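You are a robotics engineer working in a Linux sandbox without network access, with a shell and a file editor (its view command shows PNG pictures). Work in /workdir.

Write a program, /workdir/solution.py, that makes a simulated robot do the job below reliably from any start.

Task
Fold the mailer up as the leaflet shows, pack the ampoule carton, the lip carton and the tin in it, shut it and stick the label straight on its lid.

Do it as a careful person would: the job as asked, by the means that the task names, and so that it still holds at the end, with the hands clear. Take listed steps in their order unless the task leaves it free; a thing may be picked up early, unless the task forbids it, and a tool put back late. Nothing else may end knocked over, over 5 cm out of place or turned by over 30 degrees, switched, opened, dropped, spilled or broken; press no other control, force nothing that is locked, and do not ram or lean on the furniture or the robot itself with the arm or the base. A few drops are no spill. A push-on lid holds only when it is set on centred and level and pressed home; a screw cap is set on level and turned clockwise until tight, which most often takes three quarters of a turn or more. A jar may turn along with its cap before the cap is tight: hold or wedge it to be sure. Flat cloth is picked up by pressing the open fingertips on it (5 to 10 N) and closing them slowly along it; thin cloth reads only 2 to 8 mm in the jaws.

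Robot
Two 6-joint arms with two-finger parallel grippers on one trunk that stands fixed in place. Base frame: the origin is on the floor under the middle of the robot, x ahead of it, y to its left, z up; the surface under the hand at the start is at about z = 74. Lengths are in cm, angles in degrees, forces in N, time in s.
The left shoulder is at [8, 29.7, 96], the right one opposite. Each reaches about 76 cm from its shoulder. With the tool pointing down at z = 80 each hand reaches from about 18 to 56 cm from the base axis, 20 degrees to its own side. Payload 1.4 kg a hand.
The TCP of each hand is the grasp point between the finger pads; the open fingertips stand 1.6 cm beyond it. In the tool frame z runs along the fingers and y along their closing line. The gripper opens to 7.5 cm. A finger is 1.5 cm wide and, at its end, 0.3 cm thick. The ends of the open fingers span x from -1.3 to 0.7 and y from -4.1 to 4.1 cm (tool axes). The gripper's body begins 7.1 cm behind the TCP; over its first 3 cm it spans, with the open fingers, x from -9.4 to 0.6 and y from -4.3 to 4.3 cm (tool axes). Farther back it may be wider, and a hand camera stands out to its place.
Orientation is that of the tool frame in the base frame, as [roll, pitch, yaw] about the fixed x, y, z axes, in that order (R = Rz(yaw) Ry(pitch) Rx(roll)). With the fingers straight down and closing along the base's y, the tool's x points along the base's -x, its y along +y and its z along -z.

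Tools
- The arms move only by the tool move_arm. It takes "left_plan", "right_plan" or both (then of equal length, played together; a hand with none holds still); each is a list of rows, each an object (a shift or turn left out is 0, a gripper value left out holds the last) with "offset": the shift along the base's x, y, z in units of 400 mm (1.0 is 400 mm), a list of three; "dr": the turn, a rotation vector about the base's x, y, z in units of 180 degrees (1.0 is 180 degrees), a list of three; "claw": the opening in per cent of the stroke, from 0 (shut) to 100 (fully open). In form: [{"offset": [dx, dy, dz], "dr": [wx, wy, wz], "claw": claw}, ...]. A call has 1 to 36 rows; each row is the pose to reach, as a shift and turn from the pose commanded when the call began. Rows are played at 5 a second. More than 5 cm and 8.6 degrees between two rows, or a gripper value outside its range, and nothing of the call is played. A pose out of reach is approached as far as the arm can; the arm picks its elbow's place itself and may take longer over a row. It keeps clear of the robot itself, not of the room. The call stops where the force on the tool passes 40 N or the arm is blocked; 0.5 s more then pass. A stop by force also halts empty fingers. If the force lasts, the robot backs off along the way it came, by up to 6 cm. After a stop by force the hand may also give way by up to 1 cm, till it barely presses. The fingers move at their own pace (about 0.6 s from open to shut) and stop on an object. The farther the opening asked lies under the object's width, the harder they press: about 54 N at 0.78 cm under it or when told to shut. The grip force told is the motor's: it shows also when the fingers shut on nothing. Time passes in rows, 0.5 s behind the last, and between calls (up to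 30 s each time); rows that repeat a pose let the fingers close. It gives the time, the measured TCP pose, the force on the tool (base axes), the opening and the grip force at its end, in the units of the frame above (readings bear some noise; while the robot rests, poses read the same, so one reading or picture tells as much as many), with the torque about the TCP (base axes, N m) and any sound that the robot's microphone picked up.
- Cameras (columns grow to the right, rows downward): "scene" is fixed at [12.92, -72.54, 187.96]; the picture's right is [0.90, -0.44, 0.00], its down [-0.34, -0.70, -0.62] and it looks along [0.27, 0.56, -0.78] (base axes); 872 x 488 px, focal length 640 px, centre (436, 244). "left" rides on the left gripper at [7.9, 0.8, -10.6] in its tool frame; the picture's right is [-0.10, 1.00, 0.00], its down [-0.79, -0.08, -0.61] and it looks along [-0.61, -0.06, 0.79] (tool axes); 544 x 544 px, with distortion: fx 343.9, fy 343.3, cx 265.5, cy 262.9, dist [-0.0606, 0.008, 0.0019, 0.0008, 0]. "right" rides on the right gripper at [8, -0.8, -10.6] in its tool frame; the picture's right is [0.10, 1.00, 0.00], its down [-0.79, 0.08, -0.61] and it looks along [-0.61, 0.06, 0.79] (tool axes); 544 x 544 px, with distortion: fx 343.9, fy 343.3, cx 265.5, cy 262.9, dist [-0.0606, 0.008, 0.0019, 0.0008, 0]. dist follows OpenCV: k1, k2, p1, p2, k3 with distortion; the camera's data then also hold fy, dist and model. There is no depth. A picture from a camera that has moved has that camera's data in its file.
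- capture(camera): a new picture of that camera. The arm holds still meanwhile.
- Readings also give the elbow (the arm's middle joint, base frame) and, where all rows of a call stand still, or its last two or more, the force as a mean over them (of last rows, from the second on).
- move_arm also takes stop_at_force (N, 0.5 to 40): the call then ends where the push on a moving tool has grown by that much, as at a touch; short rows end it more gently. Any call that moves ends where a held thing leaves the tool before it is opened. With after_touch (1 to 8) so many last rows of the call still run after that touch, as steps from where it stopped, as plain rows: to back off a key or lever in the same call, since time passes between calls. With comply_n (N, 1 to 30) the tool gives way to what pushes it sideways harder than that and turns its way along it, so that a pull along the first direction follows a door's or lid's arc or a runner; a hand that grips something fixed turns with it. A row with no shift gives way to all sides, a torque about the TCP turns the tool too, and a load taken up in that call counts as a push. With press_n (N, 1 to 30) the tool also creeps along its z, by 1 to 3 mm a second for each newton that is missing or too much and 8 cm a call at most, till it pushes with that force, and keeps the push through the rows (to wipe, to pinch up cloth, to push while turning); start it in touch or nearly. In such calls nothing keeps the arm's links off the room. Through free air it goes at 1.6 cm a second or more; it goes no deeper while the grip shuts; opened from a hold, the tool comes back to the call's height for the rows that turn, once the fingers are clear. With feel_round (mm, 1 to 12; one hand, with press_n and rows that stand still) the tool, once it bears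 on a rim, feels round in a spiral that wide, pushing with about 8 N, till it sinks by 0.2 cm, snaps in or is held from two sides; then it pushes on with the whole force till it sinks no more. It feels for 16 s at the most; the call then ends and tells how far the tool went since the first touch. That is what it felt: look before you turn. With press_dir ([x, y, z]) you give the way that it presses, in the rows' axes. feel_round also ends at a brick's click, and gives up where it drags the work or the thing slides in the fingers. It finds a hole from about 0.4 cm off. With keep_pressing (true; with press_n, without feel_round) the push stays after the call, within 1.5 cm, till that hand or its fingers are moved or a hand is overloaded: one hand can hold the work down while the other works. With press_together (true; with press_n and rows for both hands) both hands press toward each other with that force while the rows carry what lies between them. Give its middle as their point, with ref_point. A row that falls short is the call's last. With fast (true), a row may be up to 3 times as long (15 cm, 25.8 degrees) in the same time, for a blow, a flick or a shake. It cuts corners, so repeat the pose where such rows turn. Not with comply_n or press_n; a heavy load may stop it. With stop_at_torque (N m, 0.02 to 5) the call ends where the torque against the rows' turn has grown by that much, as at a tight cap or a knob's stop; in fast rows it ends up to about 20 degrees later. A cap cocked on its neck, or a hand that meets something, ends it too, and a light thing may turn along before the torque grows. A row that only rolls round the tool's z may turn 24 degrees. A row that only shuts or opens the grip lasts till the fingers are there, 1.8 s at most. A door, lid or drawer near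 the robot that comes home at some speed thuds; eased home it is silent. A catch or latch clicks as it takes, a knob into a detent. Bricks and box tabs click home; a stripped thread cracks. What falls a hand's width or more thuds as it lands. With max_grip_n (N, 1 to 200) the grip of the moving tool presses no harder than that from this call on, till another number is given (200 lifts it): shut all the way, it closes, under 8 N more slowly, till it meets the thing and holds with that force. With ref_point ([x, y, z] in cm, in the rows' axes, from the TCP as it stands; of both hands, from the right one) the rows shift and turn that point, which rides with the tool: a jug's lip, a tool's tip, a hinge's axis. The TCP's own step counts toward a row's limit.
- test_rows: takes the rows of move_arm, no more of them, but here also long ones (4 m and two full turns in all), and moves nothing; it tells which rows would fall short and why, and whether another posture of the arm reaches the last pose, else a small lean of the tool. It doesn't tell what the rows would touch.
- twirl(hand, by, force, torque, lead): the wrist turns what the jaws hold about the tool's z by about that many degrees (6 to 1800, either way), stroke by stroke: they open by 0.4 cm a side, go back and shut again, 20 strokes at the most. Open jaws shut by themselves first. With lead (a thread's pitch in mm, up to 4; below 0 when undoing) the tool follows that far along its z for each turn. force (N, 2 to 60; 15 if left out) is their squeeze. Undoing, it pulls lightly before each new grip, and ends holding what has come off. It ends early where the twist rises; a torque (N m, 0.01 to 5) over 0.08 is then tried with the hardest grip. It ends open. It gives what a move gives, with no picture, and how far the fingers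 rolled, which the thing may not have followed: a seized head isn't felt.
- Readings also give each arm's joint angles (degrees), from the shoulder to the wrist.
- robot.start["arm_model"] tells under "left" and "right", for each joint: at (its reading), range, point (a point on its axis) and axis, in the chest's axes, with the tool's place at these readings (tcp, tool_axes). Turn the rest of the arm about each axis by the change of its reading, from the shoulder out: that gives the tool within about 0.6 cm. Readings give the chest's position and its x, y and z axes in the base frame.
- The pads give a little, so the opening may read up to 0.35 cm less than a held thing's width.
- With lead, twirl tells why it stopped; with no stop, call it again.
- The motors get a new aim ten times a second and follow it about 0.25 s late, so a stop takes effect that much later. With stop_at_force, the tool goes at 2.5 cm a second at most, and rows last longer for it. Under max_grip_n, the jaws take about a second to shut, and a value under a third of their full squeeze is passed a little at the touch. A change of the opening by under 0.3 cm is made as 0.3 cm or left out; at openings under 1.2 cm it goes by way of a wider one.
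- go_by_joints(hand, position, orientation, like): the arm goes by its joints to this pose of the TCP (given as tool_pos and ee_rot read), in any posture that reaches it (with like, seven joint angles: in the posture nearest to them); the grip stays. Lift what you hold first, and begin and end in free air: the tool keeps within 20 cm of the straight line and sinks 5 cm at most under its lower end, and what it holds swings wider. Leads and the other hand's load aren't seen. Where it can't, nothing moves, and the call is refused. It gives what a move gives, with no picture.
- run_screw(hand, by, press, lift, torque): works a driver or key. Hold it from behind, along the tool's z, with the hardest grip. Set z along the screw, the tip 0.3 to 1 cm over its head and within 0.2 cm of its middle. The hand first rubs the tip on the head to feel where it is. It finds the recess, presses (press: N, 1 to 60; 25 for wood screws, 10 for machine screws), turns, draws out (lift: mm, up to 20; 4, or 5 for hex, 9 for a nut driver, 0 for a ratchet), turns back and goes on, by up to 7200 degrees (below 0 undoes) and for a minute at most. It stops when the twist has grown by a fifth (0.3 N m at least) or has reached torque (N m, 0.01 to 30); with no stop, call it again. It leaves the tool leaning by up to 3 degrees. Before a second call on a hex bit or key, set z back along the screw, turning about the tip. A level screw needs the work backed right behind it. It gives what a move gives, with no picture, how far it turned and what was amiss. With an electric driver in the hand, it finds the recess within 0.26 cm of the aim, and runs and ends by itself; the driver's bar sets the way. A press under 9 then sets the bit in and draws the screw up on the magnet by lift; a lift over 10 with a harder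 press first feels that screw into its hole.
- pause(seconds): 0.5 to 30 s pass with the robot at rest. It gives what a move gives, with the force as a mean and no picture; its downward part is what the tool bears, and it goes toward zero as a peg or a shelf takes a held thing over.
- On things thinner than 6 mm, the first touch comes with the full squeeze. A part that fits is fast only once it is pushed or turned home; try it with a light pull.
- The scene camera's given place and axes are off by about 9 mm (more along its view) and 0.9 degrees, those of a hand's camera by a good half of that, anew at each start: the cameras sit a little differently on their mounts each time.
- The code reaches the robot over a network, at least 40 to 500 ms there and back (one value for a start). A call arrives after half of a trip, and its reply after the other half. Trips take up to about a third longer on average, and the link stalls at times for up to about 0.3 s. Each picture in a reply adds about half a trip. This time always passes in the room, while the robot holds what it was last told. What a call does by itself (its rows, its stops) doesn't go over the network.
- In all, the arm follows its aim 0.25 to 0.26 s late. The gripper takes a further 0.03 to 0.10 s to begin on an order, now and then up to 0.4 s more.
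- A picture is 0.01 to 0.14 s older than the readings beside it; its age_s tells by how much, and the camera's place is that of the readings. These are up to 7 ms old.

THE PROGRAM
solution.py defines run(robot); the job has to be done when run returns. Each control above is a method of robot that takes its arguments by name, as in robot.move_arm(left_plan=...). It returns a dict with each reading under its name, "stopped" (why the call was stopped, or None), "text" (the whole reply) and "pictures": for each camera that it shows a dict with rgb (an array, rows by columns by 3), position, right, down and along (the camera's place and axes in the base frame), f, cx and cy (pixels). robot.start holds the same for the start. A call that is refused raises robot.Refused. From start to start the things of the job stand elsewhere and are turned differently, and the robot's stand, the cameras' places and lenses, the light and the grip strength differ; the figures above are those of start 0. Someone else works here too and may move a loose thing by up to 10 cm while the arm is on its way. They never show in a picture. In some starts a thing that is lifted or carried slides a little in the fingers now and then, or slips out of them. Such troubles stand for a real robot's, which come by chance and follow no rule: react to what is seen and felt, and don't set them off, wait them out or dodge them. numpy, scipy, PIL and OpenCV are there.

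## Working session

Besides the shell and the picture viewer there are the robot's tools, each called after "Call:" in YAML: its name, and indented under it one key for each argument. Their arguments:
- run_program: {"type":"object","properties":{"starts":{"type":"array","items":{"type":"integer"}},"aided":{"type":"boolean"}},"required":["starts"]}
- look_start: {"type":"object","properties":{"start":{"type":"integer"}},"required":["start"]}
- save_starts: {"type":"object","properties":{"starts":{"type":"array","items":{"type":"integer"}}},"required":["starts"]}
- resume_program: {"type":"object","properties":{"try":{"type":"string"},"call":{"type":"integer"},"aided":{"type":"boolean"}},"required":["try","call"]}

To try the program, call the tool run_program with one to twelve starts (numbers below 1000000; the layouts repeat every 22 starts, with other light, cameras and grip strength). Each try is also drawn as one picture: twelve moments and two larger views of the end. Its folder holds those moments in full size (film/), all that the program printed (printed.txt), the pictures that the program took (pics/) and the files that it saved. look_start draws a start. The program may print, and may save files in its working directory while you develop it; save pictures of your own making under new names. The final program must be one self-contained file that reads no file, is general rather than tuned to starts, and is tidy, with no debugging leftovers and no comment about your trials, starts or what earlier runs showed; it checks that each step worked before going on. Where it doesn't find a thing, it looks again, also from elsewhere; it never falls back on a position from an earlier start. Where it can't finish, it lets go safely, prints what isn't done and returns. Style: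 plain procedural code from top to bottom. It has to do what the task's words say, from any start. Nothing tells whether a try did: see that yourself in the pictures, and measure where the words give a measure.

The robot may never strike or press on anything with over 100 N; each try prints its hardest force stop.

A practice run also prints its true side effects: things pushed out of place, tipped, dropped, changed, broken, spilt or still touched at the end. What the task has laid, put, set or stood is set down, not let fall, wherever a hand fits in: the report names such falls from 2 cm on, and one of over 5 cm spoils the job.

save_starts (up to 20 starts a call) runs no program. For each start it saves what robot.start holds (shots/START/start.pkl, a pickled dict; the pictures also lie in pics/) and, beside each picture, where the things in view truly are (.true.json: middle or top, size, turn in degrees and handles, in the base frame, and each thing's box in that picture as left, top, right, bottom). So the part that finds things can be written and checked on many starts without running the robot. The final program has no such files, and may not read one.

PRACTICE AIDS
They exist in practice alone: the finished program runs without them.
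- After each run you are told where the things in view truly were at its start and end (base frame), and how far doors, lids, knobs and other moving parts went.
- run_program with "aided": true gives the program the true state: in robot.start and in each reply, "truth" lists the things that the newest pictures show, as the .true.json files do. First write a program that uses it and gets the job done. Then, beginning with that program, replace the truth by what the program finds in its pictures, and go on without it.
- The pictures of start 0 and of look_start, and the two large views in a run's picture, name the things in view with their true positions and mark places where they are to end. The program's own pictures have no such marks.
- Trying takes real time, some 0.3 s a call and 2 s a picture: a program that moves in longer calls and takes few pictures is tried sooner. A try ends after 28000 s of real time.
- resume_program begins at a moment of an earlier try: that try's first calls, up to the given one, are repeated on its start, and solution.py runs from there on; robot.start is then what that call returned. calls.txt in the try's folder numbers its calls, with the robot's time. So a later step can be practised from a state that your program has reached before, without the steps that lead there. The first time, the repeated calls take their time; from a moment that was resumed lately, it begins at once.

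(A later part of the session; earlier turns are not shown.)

Call:
run_program:
  starts: [112,113,114,115,116,117,118,119,120,121,122,123]
  aided: true

```text
start 112: the program ran to its end; ended at 1161 s after 651 calls; force stops 2, the hardest at 40 N; side effects: none; picture: runs/086_start112/film.png
truly, at the start (base frame, cm): mailer middle [33.9, -6.2, 74.1], turned -92.0 degrees; ampoule carton middle [49.5, 28.5, 75.2], turned -88.0 degrees; mailer inside top [34.3, -6.2, 74.3], turned -92.0 degrees; lip carton middle [31.5, 28.5, 75.2], turned -88.0 degrees; tin middle [38.8, 28.5, 75.2], turned -90.0 degrees; label middle [41.7, -43.3, 81.5], turned -69.0 degrees; mailer front wall middle [24.9, -5.9, 74.1], turned to 0.0 degrees (shut 90.0, open 0.0); mailer left inner wall middle [34.7, 15.0, 74.1], turned to 0.0 degrees (shut 90.0, open 0.0); mailer left wall top middle [34.5, 11.3, 74.1], turned to 0.0 degrees (shut 90.0, open 0.0); mailer left front ear middle [25.5, 6.6, 74.1], turned to -0.0 degrees (shut 90.0, open 0.0); mailer left outer wall middle [34.4, 7.6, 74.1], turned to -0.0 degrees (shut 90.0, open 0.0); mailer right front ear middle [24.6, -18.4, 74.1], turned to -0.0 degrees (shut 90.0, open 0.0); mailer right outer wall middle [33.4, -19.9, 74.1], turned to -0.0 degrees (shut 90.0, open 0.0); mailer back wall middle [43.0, -6.5, 74.1], turned to -0.0 degrees (shut 90.0, open 0.0); goods tray middle [42.0, 28.5, 74.6], turned -90.0 degrees; mailer right wall top middle [33.3, -23.6, 74.1], turned to 0.0 degrees (shut 90.0, open 0.0)
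truly, at the end (base frame, cm): label middle [38.0, -1.5, 80.9], turned -88.0 degrees; mailer right wall top middle [38.4, -9.5, 80.9], turned to 92.3 degrees (shut 90.0, open 0.0); goods tray middle [42.0, 28.5, 74.6], turned -90.0 degrees; mailer right front ear middle [35.2, -9.6, 77.4], turned to 89.5 degrees (shut 90.0, open 0.0); mailer left lid wing middle [37.7, 9.6, 78.2], turned to 92.2 degrees (shut 90.0, open 0.0); mailer right outer wall middle [38.4, -9.8, 77.6], turned to 89.6 degrees (shut 90.0, open 0.0); mailer right inner wall middle [38.3, -9.1, 77.6], turned to 87.1 degrees (shut 90.0, open 0.0); mailer right lid wing middle [38.5, -8.1, 78.3], turned to 103.2 degrees (shut 90.0, open 0.0); label feeder middle [45.7, -41.8, 77.7], turned -69.0 degrees; mailer lid middle [38.0, 0.5, 80.7], turned to 91.4 degrees (shut 90.0, open 0.0); mailer front wall middle [32.2, 0.3, 77.5], turned to 89.3 degrees (shut 90.0, open 0.0); mailer tuck flap middle [32.5, 0.3, 77.4], turned to 88.2 degrees (shut 90.0, open 0.0); mailer back wall middle [43.5, 0.8, 77.6], turned to 91.0 degrees (shut 90.0, open 0.0)
truly, parts that move: mailer front wall turns from 90 (shut) to 0 (open) degrees: 0 at the start, 0 to 161 on the way, 89.3 at the end; mailer left inner wall turns from 90 (shut) to 0 (open) degrees: 0 at the start, -0.2 to 118.3 on the way, 89.4 at the end; mailer left wall top turns from 90 (shut) to 0 (open) degrees: 0 at the start, -0.1 to 94.2 on the way, 90 at the end; mailer left front ear turns from 90 (shut) to 0 (open) degrees: -0 at the start, -76.6 to 172 on the way, 89.5 at the end; mailer left outer wall turns from 90 (shut) to 0 (open) degrees: -0 at the start, -0 to 90.4 on the way, 89.6 at the end; mailer right front ear turns from 90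 (shut) to 0 (open) degrees: -0 at the start, -76.6 to 172 on the way, 89.5 at the end; mailer right outer wall turns from 90 (shut) to 0 (open) degrees: -0 at the start, -0 to 90.4 on the way, 89.6 at the end; mailer back wall turns from 90 (shut) to 0 (open) degrees: -0 at the start, -0.1 to 91.1 on the way, 91 at the end
Trying again, as the tabs of the left wall did not click home.
Trying again, as the mailer is not as expected.

start 113: the program ran to its end; ended at 1220 s after 642 calls; force stops 2, the hardest at 40 N; side effects: none; picture: runs/086_start113/film.png
truly, at the start (base frame, cm): mailer middle [33.4, -3.6, 74.1], turned -97.0 degrees; ampoule carton middle [31.8, 31.0, 75.2], turned 92.0 degrees; mailer inside top [33.8, -3.7, 74.3], turned -97.0 degrees; lip carton middle [49.8, 31.0, 75.2], turned 92.0 degrees; tin middle [42.5, 31.0, 75.2], turned 90.0 degrees; label middle [41.6, -39.6, 81.5], turned -84.0 degrees; mailer right outer wall middle [31.7, -17.2, 74.1], turned to -0.0 degrees (shut 90.0, open 0.0); mailer front wall middle [24.5, -2.5, 74.1], turned to 0.0 degrees (shut 90.0, open 0.0); mailer right front ear middle [23.0, -14.9, 74.1], turned to -0.0 degrees (shut 90.0, open 0.0); mailer right wall top middle [31.2, -20.9, 74.1], turned to 0.0 degrees (shut 90.0, open 0.0); mailer right back ear middle [40.7, -17.1, 74.1], turned to 0.0 degrees (shut 90.0, open 0.0); mailer back wall middle [42.4, -4.8, 74.1], turned to -0.0 degrees (shut 90.0, open 0.0); mailer right inner wall middle [30.7, -24.6, 74.1], turned to 0.0 degrees (shut 90.0, open 0.0); mailer left inner wall middle [36.1, 17.4, 74.1], turned to 0.0 degrees (shut 90.0, open 0.0); mailer right lid wing middle [49.7, -17.5, 74.1], turned to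 0.0 degrees (shut 90.0, open 0.0); mailer left outer wall middle [35.2, 10.0, 74.1], turned to -0.0 degrees (shut 90.0, open 0.0)
truly, at the end (base frame, cm): mailer middle [38.9, -0.5, 74.1], turned -91.0 degrees; label middle [38.5, -2.5, 80.9], turned -91.0 degrees; goods tray middle [39.2, 30.9, 74.6], turned 90.0 degrees; mailer right wall top middle [38.8, -10.5, 80.9], turned to 92.7 degrees (shut 90.0, open 0.0); mailer left wall top middle [39.1, 9.5, 81.0], turned to 88.3 degrees (shut 90.0, open 0.0); mailer right front ear middle [35.6, -10.4, 77.4], turned to 89.5 degrees (shut 90.0, open 0.0); mailer right outer wall middle [38.8, -10.8, 77.6], turned to 89.6 degrees (shut 90.0, open 0.0); mailer right inner wall middle [38.8, -10.1, 77.6], turned to 86.7 degrees (shut 90.0, open 0.0); mailer left front ear middle [35.9, 9.6, 77.4], turned to 89.5 degrees (shut 90.0, open 0.0); mailer right lid wing middle [39.0, -9.1, 78.3], turned to 103.2 degrees (shut 90.0, open 0.0); mailer left outer wall middle [39.1, 9.9, 77.6], turned to 89.6 degrees (shut 90.0, open 0.0); label feeder middle [45.9, -39.2, 77.7], turned -84.0 degrees; mailer left lid wing middle [39.2, 8.6, 78.2], turned to 93.1 degrees (shut 90.0, open 0.0); mailer lid middle [39.0, -0.5, 80.7], turned to 91.4 degrees (shut 90.0, open 0.0); mailer front wall middle [33.2, -0.4, 77.5], turned to 89.4 degrees (shut 90.0, open 0.0); mailer tuck flap middle [33.5, -0.4, 77.4], turned to 88.2 degrees (shut 90.0, open 0.0)
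truly, parts that move: mailer right outer wall turns from 90 (shut) to 0 (open) degrees: -0 at the start, -0.1 to 90.4 on the way, 89.6 at the end; mailer front wall turns from 90 (shut) to 0 (open) degrees: 0 at the start, 0 to 160.7 on the way, 89.4 at the end; mailer right front ear turns from 90 (shut) to 0 (open) degrees: -0 at the start, -75.2 to 172 on the way, 89.5 at the end; mailer right wall top turns from 90 (shut) to 0 (open) degrees: 0 at the start, -0.1 to 94.3 on the way, 92.7 at the end; mailer right back ear turns from 90 (shut) to 0 (open) degrees: 0 at the start, 0 to 172 on the way, 89.5 at the end; mailer back wall turns from 90 (shut) to 0 (open) degrees: -0 at the start, -0.1 to 91.1 on the way, 91 at the end; mailer right inner wall turns from 90 (shut) to 0 (open) degrees: 0 at the start, 0 to 110.3 on the way, 86.7 at the end; mailer left inner wall turns from 90 (shut) to 0 (open) degrees: 0 at the start, 0 to 110.8 on the way, 91.1 at the end
Trying again, as the tabs of the right wall did not click home.
Trying again, as a hand was stopped on its way.
Trying again, as the left wing did not fold over.

start 114: the program ran to its end; ended at 864 s after 477 calls; force stops 2, the hardest at 42 N; side effects: none; picture: runs/086_start114/film.png
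truly, at the start (base frame, cm): mailer middle [38.0, 5.7, 74.1], turned -65.0 degrees; ampoule carton middle [54.7, 38.7, 75.2], turned -90.0 degrees; mailer inside top [38.4, 5.9, 74.3], turned -65.0 degrees; lip carton middle [36.8, 39.3, 75.2], turned -90.0 degrees; tin middle [44.1, 39.0, 75.2], turned -92.0 degrees; label middle [47.1, -34.2, 81.5], turned -70.0 degrees; mailer front wall middle [29.9, 1.9, 74.1], turned to 0.0 degrees (shut 90.0, open 0.0); mailer right front ear middle [35.4, -9.4, 74.1], turned to -0.0 degrees (shut 90.0, open 0.0); mailer right outer wall middle [43.9, -6.7, 74.1], turned to -0.0 degrees (shut 90.0, open 0.0); mailer right wall top middle [45.5, -10.0, 74.1], turned to 0.0 degrees (shut 90.0, open 0.0); mailer left front ear middle [24.6, 13.2, 74.1], turned to -0.0 degrees (shut 90.0, open 0.0); mailer right inner wall middle [47.1, -13.4, 74.1], turned to 0.0 degrees (shut 90.0, open 0.0); mailer left outer wall middle [32.1, 18.2, 74.1], turned to -0.0 degrees (shut 90.0, open 0.0); mailer back wall middle [46.2, 9.6, 74.1], turned to -0.0 degrees (shut 90.0, open 0.0); mailer right back ear middle [51.5, -1.7, 74.1], turned to 0.0 degrees (shut 90.0, open 0.0); mailer left wall top middle [30.5, 21.5, 74.1], turned to 0.0 degrees (shut 90.0, open 0.0)
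truly, at the end (base frame, cm): mailer middle [38.7, 0.9, 74.1], turned -88.0 degrees; label middle [38.7, -1.7, 80.9], turned -88.0 degrees; mailer left wall top middle [38.4, 10.9, 81.0], turned to 88.9 degrees (shut 90.0, open 0.0); mailer right wall top middle [39.1, -9.1, 80.9], turned to 92.8 degrees (shut 90.0, open 0.0); mailer left outer wall middle [38.3, 11.3, 77.6], turned to 89.6 degrees (shut 90.0, open 0.0); mailer left lid wing middle [38.5, 10.0, 78.2], turned to 92.2 degrees (shut 90.0, open 0.0); mailer left inner wall middle [38.4, 10.6, 77.6], turned to 90.5 degrees (shut 90.0, open 0.0); mailer right front ear middle [35.9, -9.2, 77.4], turned to 89.5 degrees (shut 90.0, open 0.0); mailer right outer wall middle [39.1, -9.4, 77.6], turned to 89.6 degrees (shut 90.0, open 0.0); mailer right inner wall middle [39.1, -8.7, 77.6], turned to 86.6 degrees (shut 90.0, open 0.0); label feeder middle [51.2, -32.8, 77.7], turned -70.0 degrees; mailer right lid wing middle [39.2, -7.7, 78.3], turned to 103.2 degrees (shut 90.0, open 0.0); goods tray middle [47.3, 38.9, 74.6], turned -92.0 degrees; mailer lid middle [38.8, 0.9, 80.7], turned to 91.4 degrees (shut 90.0, open 0.0); mailer front wall middle [33.0, 0.7, 77.5], turned to 89.3 degrees (shut 90.0, open 0.0); mailer tuck flap middle [33.4, 0.7, 77.4], turned to 88.2 degrees (shut 90.0, open 0.0)
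truly, parts that move: mailer front wall turns from 90 (shut) to 0 (open) degrees: 0 at the start, 0 to 160.8 on the way, 89.3 at the end; mailer right front ear turns from 90 (shut) to 0 (open) degrees: -0 at the start, -75.8 to 172 on the way, 89.5 at the end; mailer right outer wall turns from 90 (shut) to 0 (open) degrees: -0 at the start, -0 to 90.5 on the way, 89.6 at the end; mailer right wall top turns from 90 (shut) to 0 (open) degrees: 0 at the start, 0 to 94.9 on the way, 92.8 at the end; mailer left front ear turns from 90 (shut) to 0 (open) degrees: -0 at the start, -75.8 to 172 on the way, 89.5 at the end; mailer right inner wall turns from 90 (shut) to 0 (open) degrees: 0 at the start, 0 to 111.2 on the way, 86.6 at the end; mailer left outer wall turns from 90 (shut) to 0 (open) degrees: -0 at the start, -0 to 90.4 on the way, 89.6 at the end; mailer back wall turns from 90 (shut) to 0 (open) degrees: -0 at the start, -0.5 to 91.1 on the way, 91 at the end
Trying again, as the tabs of the left wall did not click home.

start 115: the program ran to its end; ended at 1184 s after 601 calls; force stops 0; side effects: none; picture: runs/086_start115/film.png
truly, at the start (base frame, cm): mailer middle [44.5, -6.1, 74.1], turned -65.0 degrees; ampoule carton middle [59.2, 28.7, 75.2], turned -88.0 degrees; mailer inside top [44.9, -5.9, 74.3], turned -65.0 degrees; lip carton middle [41.2, 28.7, 75.2], turned -88.0 degrees; tin middle [48.5, 28.7, 75.2], turned -90.0 degrees; label middle [51.3, -42.8, 81.5], turned -88.0 degrees; mailer front wall middle [36.3, -9.9, 74.1], turned to 0.0 degrees (shut 90.0, open 0.0); mailer right front ear middle [41.8, -21.2, 74.1], turned to -0.0 degrees (shut 90.0, open 0.0); mailer left front ear middle [31.1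, 1.4, 74.1], turned to -0.0 degrees (shut 90.0, open 0.0); mailer right outer wall middle [50.4, -18.5, 74.1], turned to -0.0 degrees (shut 90.0, open 0.0); mailer left outer wall middle [38.6, 6.4, 74.1], turned to -0.0 degrees (shut 90.0, open 0.0); mailer right wall top middle [52.0, -21.9, 74.1], turned to 0.0 degrees (shut 90.0, open 0.0); mailer left wall top middle [37.0, 9.7, 74.1], turned to 0.0 degrees (shut 90.0, open 0.0); mailer right inner wall middle [53.6, -25.2, 74.1], turned to 0.0 degrees (shut 90.0, open 0.0); mailer back wall middle [52.7, -2.2, 74.1], turned to -0.0 degrees (shut 90.0, open 0.0); mailer right back ear middle [57.9, -13.5, 74.1], turned to 0.0 degrees (shut 90.0, open 0.0)
truly, at the end (base frame, cm): mailer middle [36.2, 0.6, 74.1], turned -88.0 degrees; label middle [35.8, -2.1, 80.9], turned -89.0 degrees; mailer right wall top middle [36.5, -9.4, 80.9], turned to 92.2 degrees (shut 90.0, open 0.0); mailer left lid wing middle [36.2, 9.6, 78.2], turned to 92.9 degrees (shut 90.0, open 0.0); mailer right front ear middle [33.3, -9.5, 77.4], turned to 89.5 degrees (shut 90.0, open 0.0); mailer right outer wall middle [36.5, -9.8, 77.6], turned to 89.6 degrees (shut 90.0, open 0.0); mailer right inner wall middle [36.5, -9.1, 77.6], turned to 87.2 degrees (shut 90.0, open 0.0); mailer right lid wing middle [36.6, -8.1, 78.3], turned to 103.2 degrees (shut 90.0, open 0.0); goods tray middle [51.6, 28.7, 74.6], turned -90.0 degrees; mailer lid middle [36.3, 0.6, 80.7], turned to 91.3 degrees (shut 90.0, open 0.0); mailer front wall middle [30.6, 0.4, 77.5], turned to 89.3 degrees (shut 90.0, open 0.0); mailer tuck flap middle [30.9, 0.4, 77.4], turned to 88.3 degrees (shut 90.0, open 0.0); mailer back wall middle [41.8, 0.7, 77.6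], turned to 91.1 degrees (shut 90.0, open 0.0); label feeder middle [55.6, -42.6, 77.7], turned -88.0 degrees
truly, parts that move: mailer front wall turns from 90 (shut) to 0 (open) degrees: 0 at the start, 0 to 160.5 on the way, 89.3 at the end; mailer right front ear turns from 90 (shut) to 0 (open) degrees: -0 at the start, -74.7 to 172 on the way, 89.5 at the end; mailer left front ear turns from 90 (shut) to 0 (open) degrees: -0 at the start, -74.7 to 172 on the way, 89.5 at the end; mailer right outer wall turns from 90 (shut) to 0 (open) degrees: -0 at the start, -0.1 to 90.4 on the way, 89.6 at the end; mailer left outer wall turns from 90 (shut) to 0 (open) degrees: -0 at the start, -0 to 90.4 on the way, 89.6 at the end; mailer right wall top turns from 90 (shut) to 0 (open) degrees: 0 at the start, -0.3 to 94.9 on the way, 92.2 at the end; mailer left wall top turns from 90 (shut) to 0 (open) degrees: 0 at the start, 0 to 94 on the way, 87.4 at the end; mailer right inner wall turns from 90 (shut) to 0 (open) degrees: 0 at the start, -0.4 to 110.5 on the way, 87.2 at the end
Trying again, as the tabs of the left wall did not click home.
Trying again, as the tabs of the right wall did not click home.

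start 116: the program ran to its end; ended at 936 s after 533 calls; force stops 0; side effects: none; picture: runs/086_start116/film.png
truly, at the start (base frame, cm): mailer middle [49.0, -19.3, 74.1], turned -46.0 degrees; ampoule carton middle [66.1, 18.6, 75.2], turned -81.0 degrees; mailer inside top [49.3, -19.0, 74.3], turned -46.0 degrees; lip carton middle [48.3, 16.4, 75.2], turned -81.0 degrees; tin middle [55.5, 17.3, 75.2], turned -83.0 degrees; label middle [56.7, -49.5, 81.5], turned -88.0 degrees; label feeder middle [61.0, -49.3, 77.7], turned -88.0 degrees; mailer right front ear middle [51.2, -34.5, 74.1], turned to -0.0 degrees (shut 90.0, open 0.0); mailer front wall middle [42.5, -25.5, 74.1], turned to 0.0 degrees (shut 90.0, open 0.0)
truly, at the end (base frame, cm): mailer middle [38.5, -0.7, 74.1], turned -93.0 degrees; label middle [37.9, -2.9, 80.9], turned -93.0 degrees; mailer right wall top middle [38.0, -10.7, 80.9], turned to 90.9 degrees (shut 90.0, open 0.0); mailer left wall top middle [38.9, 9.3, 81.0], turned to 90.0 degrees (shut 90.0, open 0.0); mailer right front ear middle [34.8, -10.6, 77.4], turned to 89.5 degrees (shut 90.0, open 0.0); mailer right outer wall middle [37.9, -11.1, 77.6], turned to 89.6 degrees (shut 90.0, open 0.0); mailer right inner wall middle [38.0, -10.3, 77.6], turned to 88.5 degrees (shut 90.0, open 0.0); mailer right lid wing middle [38.2, -9.3, 78.3], turned to 103.2 degrees (shut 90.0, open 0.0); mailer left lid wing middle [39.1, 8.4, 78.2], turned to 92.5 degrees (shut 90.0, open 0.0); mailer lid middle [38.5, -0.7, 80.7], turned to 91.4 degrees (shut 90.0, open 0.0); mailer front wall middle [32.8, -0.4, 77.5], turned to 89.4 degrees (shut 90.0, open 0.0); mailer tuck flap middle [33.1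, -0.5, 77.4], turned to 88.2 degrees (shut 90.0, open 0.0); mailer back wall middle [44.0, -1.0, 77.6], turned to 91.0 degrees (shut 90.0, open 0.0); goods tray middle [59.1, 17.7, 74.6], turned -83.0 degrees; label feeder middle [61.0, -49.3, 77.7], turned -88.0 degrees
truly, parts that move: mailer right front ear turns from 90 (shut) to 0 (open) degrees: -0 at the start, -77.4 to 172 on the way, 89.5 at the end; mailer front wall turns from 90 (shut) to 0 (open) degrees: 0 at the start, -5 to 161.2 on the way, 89.4 at the end; mailer left front ear turns from 90 (shut) to 0 (open) degrees: -0 at the start, -77.4 to 172 on the way, 89.5 at the end; mailer left outer wall turns from 90 (shut) to 0 (open) degrees: -0 at the start, -0.8 to 90.4 on the way, 89.6 at the end; mailer right outer wall turns from 90 (shut) to 0 (open) degrees: -0 at the start, -0 to 90.4 on the way, 89.6 at the end; mailer left wall top turns from 90 (shut) to 0 (open) degrees: -0 at the start, -0 to 94.2 on the way, 90 at the end; mailer right wall top turns from 90 (shut) to 0 (open) degrees: 0 at the start, 0 to 94.1 on the way, 90.9 at the end; mailer left inner wall turns from 90 (shut) to 0 (open) degrees: 0 at the start, 0 to 109.4 on the way, 89.4 at the end
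Trying again, as the mailer is not as expected.

start 117: the program ran to its end; ended at 818 s after 458 calls; force stops 0; side effects: none; picture: runs/086_start117/film.png
truly, at the start (base frame, cm): mailer middle [46.5, 5.7, 74.1], turned -103.0 degrees; ampoule carton middle [59.5, 38.5, 75.2], turned -88.0 degrees; mailer inside top [46.9, 5.6, 74.3], turned -103.0 degrees; lip carton middle [41.5, 38.5, 75.2], turned -88.0 degrees; tin middle [48.8, 38.5, 75.2], turned -90.0 degrees; label middle [51.3, -34.9, 81.5], turned -87.0 degrees; mailer right front ear middle [35.0, -4.5, 74.1], turned to -0.0 degrees (shut 90.0, open 0.0); mailer front wall middle [37.7, 7.7, 74.1], turned to 0.0 degrees (shut 90.0, open 0.0); mailer right outer wall middle [43.4, -7.7, 74.1], turned to -0.0 degrees (shut 90.0, open 0.0); mailer right wall top middle [42.6, -11.4, 74.1], turned to 0.0 degrees (shut 90.0, open 0.0); mailer right inner wall middle [41.7, -14.9, 74.1], turned to 0.0 degrees (shut 90.0, open 0.0); mailer right back ear middle [52.4, -8.5, 74.1], turned to 0.0 degrees (shut 90.0, open 0.0); mailer left front ear middle [40.7, 19.9, 74.1], turned to -0.0 degrees (shut 90.0, open 0.0); mailer back wall middle [55.4, 3.6, 74.1], turned to -0.0 degrees (shut 90.0, open 0.0); mailer left outer wall middle [49.6, 19.1, 74.1], turned to -0.0 degrees (shut 90.0, open 0.0); mailer right lid wing middle [61.3, -9.8, 74.1], turned to 0.0 degrees (shut 90.0, open 0.0)
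truly, at the end (base frame, cm): label middle [37.2, -1.3, 80.9], turned -88.0 degrees; mailer left wall top middle [37.3, 11.1, 81.0], turned to 89.1 degrees (shut 90.0, open 0.0); mailer right wall top middle [37.8, -8.9, 80.9], turned to 92.5 degrees (shut 90.0, open 0.0); mailer right front ear middle [34.7, -9.0, 77.4], turned to 89.5 degrees (shut 90.0, open 0.0); mailer right outer wall middle [37.8, -9.3, 77.6], turned to 89.6 degrees (shut 90.0, open 0.0); mailer right inner wall middle [37.8, -8.5, 77.6], turned to 86.9 degrees (shut 90.0, open 0.0); mailer right lid wing middle [37.9, -7.5, 78.3], turned to 103.1 degrees (shut 90.0, open 0.0); mailer lid middle [37.6, 1.1, 80.7], turned to 91.4 degrees (shut 90.0, open 0.0); mailer front wall middle [31.9, 0.9, 77.5], turned to 89.4 degrees (shut 90.0, open 0.0); label feeder middle [55.6, -34.6, 77.7], turned -87.0 degrees; mailer tuck flap middle [32.2, 0.9, 77.4], turned to 88.2 degrees (shut 90.0, open 0.0); goods tray middle [52.0, 38.5, 74.6], turned -90.0 degrees; mailer back wall middle [43.2, 1.2, 77.6], turned to 91.0 degrees (shut 90.0, open 0.0)
truly, parts that move: mailer right front ear turns from 90 (shut) to 0 (open) degrees: -0 at the start, -68.1 to 172 on the way, 89.5 at the end; mailer front wall turns from 90 (shut) to 0 (open) degrees: 0 at the start, 0 to 159.2 on the way, 89.4 at the end; mailer right outer wall turns from 90 (shut) to 0 (open) degrees: -0 at the start, -0 to 90.4 on the way, 89.6 at the end; mailer right wall top turns from 90 (shut) to 0 (open) degrees: 0 at the start, -0.2 to 94.1 on the way, 92.5 at the end; mailer right inner wall turns from 90 (shut) to 0 (open) degrees: 0 at the start, -0.1 to 108.4 on the way, 86.9 at the end; mailer right back ear turns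 from 90 (shut) to 0 (open) degrees: 0 at the start, 0 to 172 on the way, 89.5 at the end; mailer left front ear turns from 90 (shut) to 0 (open) degrees: -0 at the start, -68.1 to 172 on the way, 89.5 at the end; mailer back wall turns from 90 (shut) to 0 (open) degrees: -0 at the start, -0 to 91.1 on the way, 91 at the end

start 118: the program ran to its end; ended at 1025 s after 510 calls; force stops 2, the hardest at 40 N; side effects: none; picture: runs/086_start118/film.png
truly, at the start (base frame, cm): mailer middle [34.8, 1.2, 74.1], turned -107.0 degrees; ampoule carton middle [50.0, 38.9, 75.2], turned -83.0 degrees; mailer inside top [35.2, 1.0, 74.3], turned -107.0 degrees; lip carton middle [32.0, 37.4, 75.2], turned -83.0 degrees; tin middle [39.3, 38.0, 75.2], turned -85.0 degrees; label middle [41.4, -33.4, 81.5], turned -70.0 degrees; mailer front wall middle [26.1, 3.8, 74.1], turned to 0.0 degrees (shut 90.0, open 0.0); mailer right front ear middle [22.6, -8.2, 74.1], turned to -0.0 degrees (shut 90.0, open 0.0); mailer right outer wall middle [30.8, -12.0, 74.1], turned to -0.0 degrees (shut 90.0, open 0.0); mailer right wall top middle [29.7, -15.6, 74.1], turned to 0.0 degrees (shut 90.0, open 0.0); mailer back wall middle [43.5, -1.5, 74.1], turned to -0.0 degrees (shut 90.0, open 0.0); mailer right back ear middle [39.7, -13.4, 74.1], turned to 0.0 degrees (shut 90.0, open 0.0); mailer left front ear middle [29.9, 15.7, 74.1], turned to -0.0 degrees (shut 90.0, open 0.0); mailer right inner wall middle [28.7, -19.1, 74.1], turned to 0.0 degrees (shut 90.0, open 0.0); mailer left outer wall middle [38.8, 14.3, 74.1], turned to -0.0 degrees (shut 90.0, open 0.0); mailer left inner wall middle [40.9, 21.4, 74.1], turned to 0.0 degrees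 (shut 90.0, open 0.0)
truly, at the end (base frame, cm): label middle [37.8, -0.9, 80.9], turned -91.0 degrees; mailer left wall top middle [38.0, 11.7, 81.0], turned to 89.2 degrees (shut 90.0, open 0.0); label feeder middle [45.5, -31.9, 77.7], turned -70.0 degrees; mailer left inner wall middle [38.0, 11.3, 77.6], turned to 90.2 degrees (shut 90.0, open 0.0); mailer right wall top middle [37.7, -8.4, 80.9], turned to 92.6 degrees (shut 90.0, open 0.0); mailer right front ear middle [34.5, -8.3, 77.4], turned to 89.5 degrees (shut 90.0, open 0.0); goods tray middle [42.5, 38.3, 74.6], turned -85.0 degrees; mailer right outer wall middle [37.7, -8.7, 77.6], turned to 89.6 degrees (shut 90.0, open 0.0); mailer right inner wall middle [37.7, -8.0, 77.6], turned to 86.8 degrees (shut 90.0, open 0.0); mailer right lid wing middle [37.9, -7.0, 78.3], turned to 103.2 degrees (shut 90.0, open 0.0); mailer lid middle [37.9, 1.6, 80.7], turned to 91.4 degrees (shut 90.0, open 0.0); mailer front wall middle [32.2, 1.7, 77.5], turned to 89.4 degrees (shut 90.0, open 0.0); mailer tuck flap middle [32.5, 1.7, 77.4], turned to 88.2 degrees (shut 90.0, open 0.0); mailer back wall middle [43.4, 1.6, 77.6], turned to 91.0 degrees (shut 90.0, open 0.0)
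truly, parts that move: mailer front wall turns from 90 (shut) to 0 (open) degrees: 0 at the start, 0 to 161.2 on the way, 89.4 at the end; mailer right front ear turns from 90 (shut) to 0 (open) degrees: -0 at the start, -77.3 to 172 on the way, 89.5 at the end; mailer right outer wall turns from 90 (shut) to 0 (open) degrees: -0 at the start, -0.2 to 90.4 on the way, 89.6 at the end; mailer right wall top turns from 90 (shut) to 0 (open) degrees: 0 at the start, 0 to 94.9 on the way, 92.6 at the end; mailer back wall turns from 90 (shut) to 0 (open) degrees: -0 at the start, -0.1 to 91 on the way, 91 at the end; mailer right back ear turns from 90 (shut) to 0 (open) degrees: 0 at the start, 0 to 172 on the way, 89.5 at the end; mailer left front ear turns from 90 (shut) to 0 (open) degrees: -0 at the start, -77.3 to 172 on the way, 89.5 at the end; mailer right inner wall turns from 90 (shut) to 0 (open) degrees: 0 at the start, 0 to 109.9 on the way, 86.8 at the end
Trying again, as the left hand missed the tin.

start 119: the program ran to its end; ended at 933 s after 475 calls; force stops 1, the hardest at 40 N; side effects: none; picture: runs/086_start119/film.png
truly, at the start (base frame, cm): mailer middle [32.8, 0.9, 74.1], turned -99.0 degrees; ampoule carton middle [49.1, 32.3, 75.2], turned -93.0 degrees; mailer inside top [33.2, 0.8, 74.3], turned -99.0 degrees; lip carton middle [31.2, 33.9, 75.2], turned -93.0 degrees; tin middle [38.4, 33.3, 75.2], turned -95.0 degrees; label middle [42.1, -36.4, 81.5], turned -92.0 degrees; mailer front wall middle [23.9, 2.2, 74.1], turned to 0.0 degrees (shut 90.0, open 0.0); mailer right front ear middle [22.1, -10.1, 74.1], turned to -0.0 degrees (shut 90.0, open 0.0); mailer right outer wall middle [30.7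, -12.7, 74.1], turned to -0.0 degrees (shut 90.0, open 0.0); mailer right wall top middle [30.1, -16.4, 74.1], turned to 0.0 degrees (shut 90.0, open 0.0); mailer back wall middle [41.7, -0.5, 74.1], turned to -0.0 degrees (shut 90.0, open 0.0); mailer left front ear middle [25.9, 14.6, 74.1], turned to -0.0 degrees (shut 90.0, open 0.0); mailer right back ear middle [39.7, -12.9, 74.1], turned to 0.0 degrees (shut 90.0, open 0.0); mailer right inner wall middle [29.5, -20.1, 74.1], turned to 0.0 degrees (shut 90.0, open 0.0); mailer left inner wall middle [36.0, 21.8, 74.1], turned to 0.0 degrees (shut 90.0, open 0.0); mailer left outer wall middle [34.9, 14.4, 74.1], turned to -0.0 degrees (shut 90.0, open 0.0)
truly, at the end (base frame, cm): label middle [37.2, -2.3, 80.9], turned -89.0 degrees; mailer left wall top middle [36.9, 10.7, 81.0], turned to 88.4 degrees (shut 90.0, open 0.0); mailer right wall top middle [37.4, -9.4, 80.9], turned to 92.4 degrees (shut 90.0, open 0.0); goods tray middle [41.6, 33.0, 74.6], turned -95.0 degrees; mailer right front ear middle [34.2, -9.4, 77.4], turned to 89.5 degrees (shut 90.0, open 0.0); mailer left lid wing middle [37.1, 9.8, 78.2], turned to 92.2 degrees (shut 90.0, open 0.0); mailer right outer wall middle [37.4, -9.7, 77.6], turned to 89.6 degrees (shut 90.0, open 0.0); mailer right inner wall middle [37.4, -9.0, 77.6], turned to 86.9 degrees (shut 90.0, open 0.0); label feeder middle [46.4, -36.6, 77.7], turned -92.0 degrees; mailer right lid wing middle [37.5, -8.0, 78.3], turned to 103.2 degrees (shut 90.0, open 0.0); mailer lid middle [37.2, 0.7, 80.7], turned to 91.4 degrees (shut 90.0, open 0.0); mailer front wall middle [31.5, 0.5, 77.5], turned to 89.3 degrees (shut 90.0, open 0.0); mailer tuck flap middle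 [31.8, 0.5, 77.4], turned to 88.3 degrees (shut 90.0, open 0.0); mailer back wall middle [42.7, 0.8, 77.6], turned to 91.1 degrees (shut 90.0, open 0.0)
truly, parts that move: mailer front wall turns from 90 (shut) to 0 (open) degrees: 0 at the start, 0 to 161 on the way, 89.3 at the end; mailer right front ear turns from 90 (shut) to 0 (open) degrees: -0 at the start, -76.3 to 172 on the way, 89.5 at the end; mailer right outer wall turns from 90 (shut) to 0 (open) degrees: -0 at the start, -0 to 90.4 on the way, 89.6 at the end; mailer right wall top turns from 90 (shut) to 0 (open) degrees: 0 at the start, -0.1 to 94.3 on the way, 92.4 at the end; mailer back wall turns from 90 (shut) to 0 (open) degrees: -0 at the start, -0.1 to 91.1 on the way, 91.1 at the end; mailer left front ear turns from 90 (shut) to 0 (open) degrees: -0 at the start, -76.3 to 172 on the way, 89.5 at the end; mailer right back ear turns from 90 (shut) to 0 (open) degrees: 0 at the start, 0 to 172 on the way, 89.5 at the end; mailer right inner wall turns from 90 (shut) to 0 (open) degrees: 0 at the start, 0 to 109.2 on the way, 86.9 at the end

start 120: the program ran to its end; ended at 1212 s after 560 calls; force stops 2, the hardest at 40 N; side effects: none; picture: runs/086_start120/film.png
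truly, at the start (base frame, cm): mailer middle [41.5, 10.0, 74.1], turned 138.0 degrees; ampoule carton middle [49.7, 43.6, 75.2], turned -85.0 degrees; mailer inside top [41.2, 9.7, 74.3], turned 138.0 degrees; lip carton middle [31.7, 42.7, 75.2], turned -85.0 degrees; tin middle [39.0, 43.0, 75.2], turned -87.0 degrees; label middle [41.8, -27.6, 81.5], turned -81.0 degrees; mailer right inner wall middle [25.9, 24.3, 74.1], turned to 0.0 degrees (shut 90.0, open 0.0); mailer right wall top middle [28.6, 21.8, 74.1], turned to 0.0 degrees (shut 90.0, open 0.0); label feeder middle [46.1, -27.0, 77.7], turned -81.0 degrees; mailer right outer wall middle [31.3, 19.3, 74.1], turned to -0.0 degrees (shut 90.0, open 0.0); mailer right front ear middle [38.3, 25.0, 74.1], turned to -0.0 degrees (shut 90.0, open 0.0); mailer right back ear middle [26.2, 11.9, 74.1], turned to 0.0 degrees (shut 90.0, open 0.0); goods tray middle [42.2, 43.2, 74.6], turned -87.0 degrees; mailer left lid wing middle [38.0, -11.1, 74.1], turned to 0.0 degrees (shut 90.0, open 0.0); mailer right lid wing middle [20.7, 4.7, 74.1], turned to 0.0 degrees (shut 90.0, open 0.0); mailer front wall middle [47.6, 16.7, 74.1], turned to 0.0 degrees (shut 90.0, open 0.0)
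truly, at the end (base frame, cm): label middle [38.2, 1.1, 80.9], turned -86.0 degrees; mailer left wall top middle [37.4, 13.5, 81.0], turned to 90.3 degrees (shut 90.0, open 0.0); label feeder middle [46.0, -27.0, 77.7], turned -81.0 degrees; mailer left outer wall middle [37.4, 13.8, 77.6], turned to 89.6 degrees (shut 90.0, open 0.0); mailer left inner wall middle [37.4, 13.1, 77.6], turned to 89.1 degrees (shut 90.0, open 0.0); mailer right wall top middle [38.7, -6.5, 80.9], turned to 92.2 degrees (shut 90.0, open 0.0); mailer right front ear middle [35.6, -6.7, 77.4], turned to 89.5 degrees (shut 90.0, open 0.0); mailer right outer wall middle [38.8, -6.8, 77.6], turned to 89.6 degrees (shut 90.0, open 0.0); mailer right inner wall middle [38.7, -6.1, 77.6], turned to 87.2 degrees (shut 90.0, open 0.0); mailer right lid wing middle [38.8, -5.1, 78.3], turned to 103.2 degrees (shut 90.0, open 0.0); goods tray middle [42.2, 43.2, 74.6], turned -87.0 degrees; mailer lid middle [38.1, 3.5, 80.7], turned to 91.3 degrees (shut 90.0, open 0.0); mailer front wall middle [32.4, 3.1, 77.5], turned to 89.3 degrees (shut 90.0, open 0.0); mailer tuck flap middle [32.7, 3.1, 77.4], turned to 88.3 degrees (shut 90.0, open 0.0); mailer back wall middle [43.6, 3.9, 77.6], turned to 91.1 degrees (shut 90.0, open 0.0)
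truly, parts that move: mailer right inner wall turns from 90 (shut) to 0 (open) degrees: 0 at the start, -0.1 to 100.3 on the way, 87.2 at the end; mailer right wall top turns from 90 (shut) to 0 (open) degrees: 0 at the start, -0.1 to 94.3 on the way, 92.2 at the end; mailer right outer wall turns from 90 (shut) to 0 (open) degrees: -0 at the start, -0 to 90.4 on the way, 89.6 at the end; mailer right front ear turns from 90 (shut) to 0 (open) degrees: -0 at the start, -76.4 to 172 on the way, 89.5 at the end; mailer right back ear turns from 90 (shut) to 0 (open) degrees: 0 at the start, 0 to 172 on the way, 89.5 at the end; mailer left lid wing turns from 90 (shut) to 0 (open) degrees: 0 at the start, -0.1 to 172 on the way, 93.2 at the end; mailer right lid wing turns from 90 (shut) to 0 (open) degrees: 0 at the start, 0 to 172 on the way, 103.2 at the end; mailer front wall turns from 90 (shut) to 0 (open) degrees: 0 at the start, 0 to 161 on the way, 89.3 at the end
Trying again, as the mailer is not as expected.

start 121: the program ran to its end; ended at 1287 s after 561 calls; force stops 0; side effects: none; picture: runs/086_start121/film.png
truly, at the start (base frame, cm): mailer middle [47.5, 4.0, 74.1], turned 141.0 degrees; ampoule carton middle [37.2, 31.6, 75.2], turned 149.0 degrees; mailer inside top [47.3, 3.7, 74.3], turned 141.0 degrees; lip carton middle [46.9, 46.8, 75.2], turned 149.0 degrees; tin middle [42.9, 40.7, 75.2], turned 147.0 degrees; label middle [47.3, -34.1, 81.5], turned -83.0 degrees; mailer right lid wing middle [27.1, -2.6, 74.1], turned to 0.0 degrees (shut 90.0, open 0.0); mailer lid middle [36.3, -10.0, 74.1], turned to -0.0 degrees (shut 90.0, open 0.0); mailer right back ear middle [32.2, 4.9, 74.1], turned to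 0.0 degrees (shut 90.0, open 0.0); goods tray middle [41.2, 38.0, 74.6], turned 147.0 degrees; mailer tuck flap middle [31.0, -16.6, 74.1], turned to -0.0 degrees (shut 90.0, open 0.0); mailer right inner wall middle [31.0, 17.3, 74.1], turned to 0.0 degrees (shut 90.0, open 0.0); mailer right wall top middle [33.9, 15.0, 74.1], turned to 0.0 degrees (shut 90.0, open 0.0); mailer right front ear middle [43.3, 18.8, 74.1], turned to -0.0 degrees (shut 90.0, open 0.0); mailer back wall middle [41.8, -3.1, 74.1], turned to -0.0 degrees (shut 90.0, open 0.0); mailer right outer wall middle [36.8, 12.6, 74.1], turned to -0.0 degrees (shut 90.0, open 0.0)
truly, at the end (base frame, cm): label middle [38.3, -1.2, 80.9], turned -91.0 degrees; mailer right wall top middle [38.7, -9.1, 80.9], turned to 92.2 degrees (shut 90.0, open 0.0); mailer right front ear middle [35.5, -9.1, 77.4], turned to 89.5 degrees (shut 90.0, open 0.0); mailer right outer wall middle [38.7, -9.4, 77.6], turned to 89.6 degrees (shut 90.0, open 0.0); goods tray middle [41.0, 39.1, 74.6], turned 146.0 degrees; mailer right inner wall middle [38.7, -8.7, 77.6], turned to 87.2 degrees (shut 90.0, open 0.0); mailer right lid wing middle [38.8, -7.7, 78.3], turned to 103.2 degrees (shut 90.0, open 0.0); label feeder middle [51.5, -33.5, 77.7], turned -83.0 degrees; mailer lid middle [38.7, 0.9, 80.7], turned to 91.4 degrees (shut 90.0, open 0.0); mailer front wall middle [33.0, 0.9, 77.5], turned to 89.3 degrees (shut 90.0, open 0.0); mailer tuck flap middle [33.3, 0.9, 77.4], turned to 88.2 degrees (shut 90.0, open 0.0); mailer back wall middle [44.3, 0.9, 77.6], turned to 91.0 degrees (shut 90.0, open 0.0)
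truly, parts that move: mailer right lid wing turns from 90 (shut) to 0 (open) degrees: 0 at the start, 0 to 172 on the way, 103.2 at the end; mailer lid turns from 90 (shut) to 0 (open) degrees: -0 at the start, -1.8 to 91.4 on the way, 91.4 at the end; mailer right back ear turns from 90 (shut) to 0 (open) degrees: 0 at the start, 0 to 172 on the way, 89.5 at the end; mailer tuck flap turns from 90 (shut) to 0 (open) degrees: -0 at the start, -0.1 to 128.3 on the way, 88.2 at the end; mailer right inner wall turns from 90 (shut) to 0 (open) degrees: 0 at the start, 0 to 109.1 on the way, 87.2 at the end; mailer right wall top turns from 90 (shut) to 0 (open) degrees: 0 at the start, -0.1 to 94.2 on the way, 92.2 at the end; mailer right front ear turns from 90 (shut) to 0 (open) degrees: -0 at the start, -76.3 to 172 on the way, 89.5 at the end; mailer back wall turns from 90 (shut) to 0 (open) degrees: -0 at the start, -2.6 to 91.1 on the way, 91 at the end
Trying again, as the mailer is not as expected.

start 122: the program ran to its end; ended at 846 s after 476 calls; force stops 0; side effects: none; picture: runs/086_start122/film.png
truly, at the start (base frame, cm): mailer middle [47.5, 3.6, 74.1], turned -51.0 degrees; ampoule carton middle [58.2, 39.4, 75.2], turned -93.0 degrees; mailer inside top [47.8, 3.8, 74.3], turned -51.0 degrees; lip carton middle [40.3, 41.0, 75.2], turned -93.0 degrees; tin middle [47.6, 40.3, 75.2], turned -95.0 degrees; label middle [55.8, -28.7, 81.5], turned -79.0 degrees; mailer front wall middle [40.5, -2.1, 74.1], turned to 0.0 degrees (shut 90.0, open 0.0); mailer left front ear middle [32.7, 7.6, 74.1], turned to -0.0 degrees (shut 90.0, open 0.0); mailer right front ear middle [48.5, -11.8, 74.1], turned to -0.0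 degrees (shut 90.0, open 0.0); mailer left outer wall middle [38.9, 14.2, 74.1], turned to -0.0 degrees (shut 90.0, open 0.0); mailer left wall top middle [36.5, 17.1, 74.1], turned to -0.0 degrees (shut 90.0, open 0.0); mailer left inner wall middle [34.2, 20.0, 74.1], turned to 0.0 degrees (shut 90.0, open 0.0); mailer right outer wall middle [56.2, -7.1, 74.1], turned to -0.0 degrees (shut 90.0, open 0.0); mailer back wall middle [54.6, 9.3, 74.1], turned to -0.0 degrees (shut 90.0, open 0.0); mailer left back ear middle [46.6, 18.9, 74.1], turned to 0.0 degrees (shut 90.0, open 0.0); mailer right wall top middle [58.6, -10.0, 74.1], turned to 0.0 degrees (shut 90.0, open 0.0)
truly, at the end (base frame, cm): mailer middle [37.5, 2.1, 74.1], turned -89.0 degrees; label middle [37.1, -0.6, 80.9], turned -89.0 degrees; mailer left wall top middle [37.4, 12.1, 80.9], turned to 90.7 degrees (shut 90.0, open 0.0); mailer left front ear middle [34.2, 12.0, 77.4], turned to 89.5 degrees (shut 90.0, open 0.0); mailer left outer wall middle [37.4, 12.4, 77.6], turned to 89.6 degrees (shut 90.0, open 0.0); mailer left lid wing middle [37.6, 11.2, 78.2], turned to 92.3 degrees (shut 90.0, open 0.0); mailer left inner wall middle [37.4, 11.7, 77.6], turned to 88.7 degrees (shut 90.0, open 0.0); mailer right wall top middle [37.7, -7.9, 80.9], turned to 91.4 degrees (shut 90.0, open 0.0); mailer right front ear middle [34.5, -8.0, 77.4], turned to 89.5 degrees (shut 90.0, open 0.0); mailer right outer wall middle [37.7, -8.3, 77.6], turned to 89.6 degrees (shut 90.0, open 0.0); mailer right inner wall middle [37.7, -7.6, 77.6], turned to 88.0 degrees (shut 90.0, open 0.0); mailer right lid wing middle [37.8, -6.5, 78.3], turned to 103.2 degrees (shut 90.0, open 0.0); mailer lid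 middle [37.6, 2.1, 80.7], turned to 91.4 degrees (shut 90.0, open 0.0); mailer front wall middle [31.9, 2.0, 77.5], turned to 89.3 degrees (shut 90.0, open 0.0); mailer tuck flap middle [32.2, 2.0, 77.4], turned to 88.2 degrees (shut 90.0, open 0.0); goods tray middle [50.8, 40.1, 74.6], turned -95.0 degrees
truly, parts that move: mailer front wall turns from 90 (shut) to 0 (open) degrees: 0 at the start, -0.1 to 160.4 on the way, 89.3 at the end; mailer left front ear turns from 90 (shut) to 0 (open) degrees: -0 at the start, -73.7 to 172 on the way, 89.5 at the end; mailer right front ear turns from 90 (shut) to 0 (open) degrees: -0 at the start, -73.7 to 172 on the way, 89.5 at the end; mailer left outer wall turns from 90 (shut) to 0 (open) degrees: -0 at the start, -0 to 90 on the way, 89.6 at the end; mailer left wall top turns from 90 (shut) to 0 (open) degrees: -0 at the start, -0 to 94.9 on the way, 90.7 at the end; mailer left inner wall turns from 90 (shut) to 0 (open) degrees: 0 at the start, 0 to 110.6 on the way, 88.7 at the end; mailer right outer wall turns from 90 (shut) to 0 (open) degrees: -0 at the start, -0 to 90.3 on the way, 89.6 at the end; mailer back wall turns from 90 (shut) to 0 (open) degrees: -0 at the start, -0.1 to 91.1 on the way, 91 at the end

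start 123: the program ran to its end; ended at 836 s after 472 calls; force stops 1, the hardest at 40 N; side effects: none; picture: runs/086_start123/film.png
truly, at the start (base frame, cm): mailer middle [39.2, -7.3, 74.1], turned -85.0 degrees; ampoule carton middle [54.1, 29.3, 75.2], turned -88.0 degrees; mailer inside top [39.6, -7.2, 74.3], turned -85.0 degrees; lip carton middle [36.1, 29.2, 75.2], turned -88.0 degrees; tin middle [43.4, 29.3, 75.2], turned -90.0 degrees; label middle [46.1, -43.4, 81.5], turned -93.0 degrees; mailer left inner wall middle [37.4, 13.8, 74.1], turned to 0.0 degrees (shut 90.0, open 0.0); mailer left wall top middle [37.7, 10.1, 74.1], turned to 0.0 degrees (shut 90.0, open 0.0); mailer front wall middle [30.2, -8.0, 74.1], turned to 0.0 degrees (shut 90.0, open 0.0); mailer left outer wall middle [38.0, 6.4, 74.1], turned to -0.0 degrees (shut 90.0, open 0.0); goods tray middle [46.6, 29.3, 74.6], turned -90.0 degrees; mailer left front ear middle [29.3, 4.4, 74.1], turned to -0.0 degrees (shut 90.0, open 0.0); mailer left back ear middle [47.0, 5.9, 74.1], turned to 0.0 degrees (shut 90.0, open 0.0); mailer right front ear middle [31.4, -20.5, 74.1], turned to -0.0 degrees (shut 90.0, open 0.0); mailer right outer wall middle [40.3, -21.0, 74.1], turned to -0.0 degrees (shut 90.0, open 0.0); mailer left lid wing middle [56.1, 5.9, 74.1], turned to 0.0 degrees (shut 90.0, open 0.0)
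truly, at the end (base frame, cm): mailer middle [36.8, 0.0, 74.1], turned -88.0 degrees; label middle [36.3, -2.5, 80.9], turned -89.0 degrees; mailer left wall top middle [36.5, 10.0, 80.9], turned to 90.6 degrees (shut 90.0, open 0.0); mailer right wall top middle [37.1, -10.0, 80.9], turned to 92.8 degrees (shut 90.0, open 0.0); mailer right front ear middle [34.0, -10.1, 77.4], turned to 89.5 degrees (shut 90.0, open 0.0); mailer right outer wall middle [37.1, -10.4, 77.6], turned to 89.6 degrees (shut 90.0, open 0.0); mailer left lid wing middle [36.7, 9.1, 78.2], turned to 92.4 degrees (shut 90.0, open 0.0); mailer left inner wall middle [36.5, 9.6, 77.6], turned to 88.8 degrees (shut 90.0, open 0.0); mailer right inner wall middle [37.1, -9.6, 77.6], turned to 86.6 degrees (shut 90.0, open 0.0); mailer right lid wing middle [37.2, -8.6, 78.3], turned to 103.2 degrees (shut 90.0, open 0.0); goods tray middle [46.7, 29.3, 74.6], turned -90.0 degrees; label feeder middle [50.4, -43.6, 77.7], turned -93.0 degrees; mailer lid middle [36.8, 0.0, 80.7], turned to 91.3 degrees (shut 90.0, open 0.0); mailer front wall middle [31.1, -0.2, 77.5], turned to 89.3 degrees (shut 90.0, open 0.0); mailer tuck flap middle [31.4, -0.2, 77.4], turned to 88.3 degrees (shut 90.0, open 0.0); mailer back wall middle [42.4, 0.2, 77.6], turned to 91.1 degrees (shut 90.0, open 0.0)
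truly, parts that move: mailer left inner wall turns from 90 (shut) to 0 (open) degrees: 0 at the start, 0 to 105.6 on the way, 88.8 at the end; mailer left wall top turns from 90 (shut) to 0 (open) degrees: 0 at the start, 0 to 94.7 on the way, 90.6 at the end; mailer front wall turns from 90 (shut) to 0 (open) degrees: 0 at the start, 0 to 161.1 on the way, 89.3 at the end; mailer left outer wall turns from 90 (shut) to 0 (open) degrees: -0 at the start, -0.1 to 90.3 on the way, 89.6 at the end; mailer left front ear turns from 90 (shut) to 0 (open) degrees: -0 at the start, -76.9 to 172 on the way, 89.5 at the end; mailer left back ear turns from 90 (shut) to 0 (open) degrees: 0 at the start, 0 to 172 on the way, 89.5 at the end; mailer right front ear turns from 90 (shut) to 0 (open) degrees: -0 at the start, -76.9 to 172 on the way, 89.5 at the end; mailer right outer wall turns from 90 (shut) to 0 (open) degrees: -0 at the start, -0 to 90.3 on the way, 89.6 at the end
```

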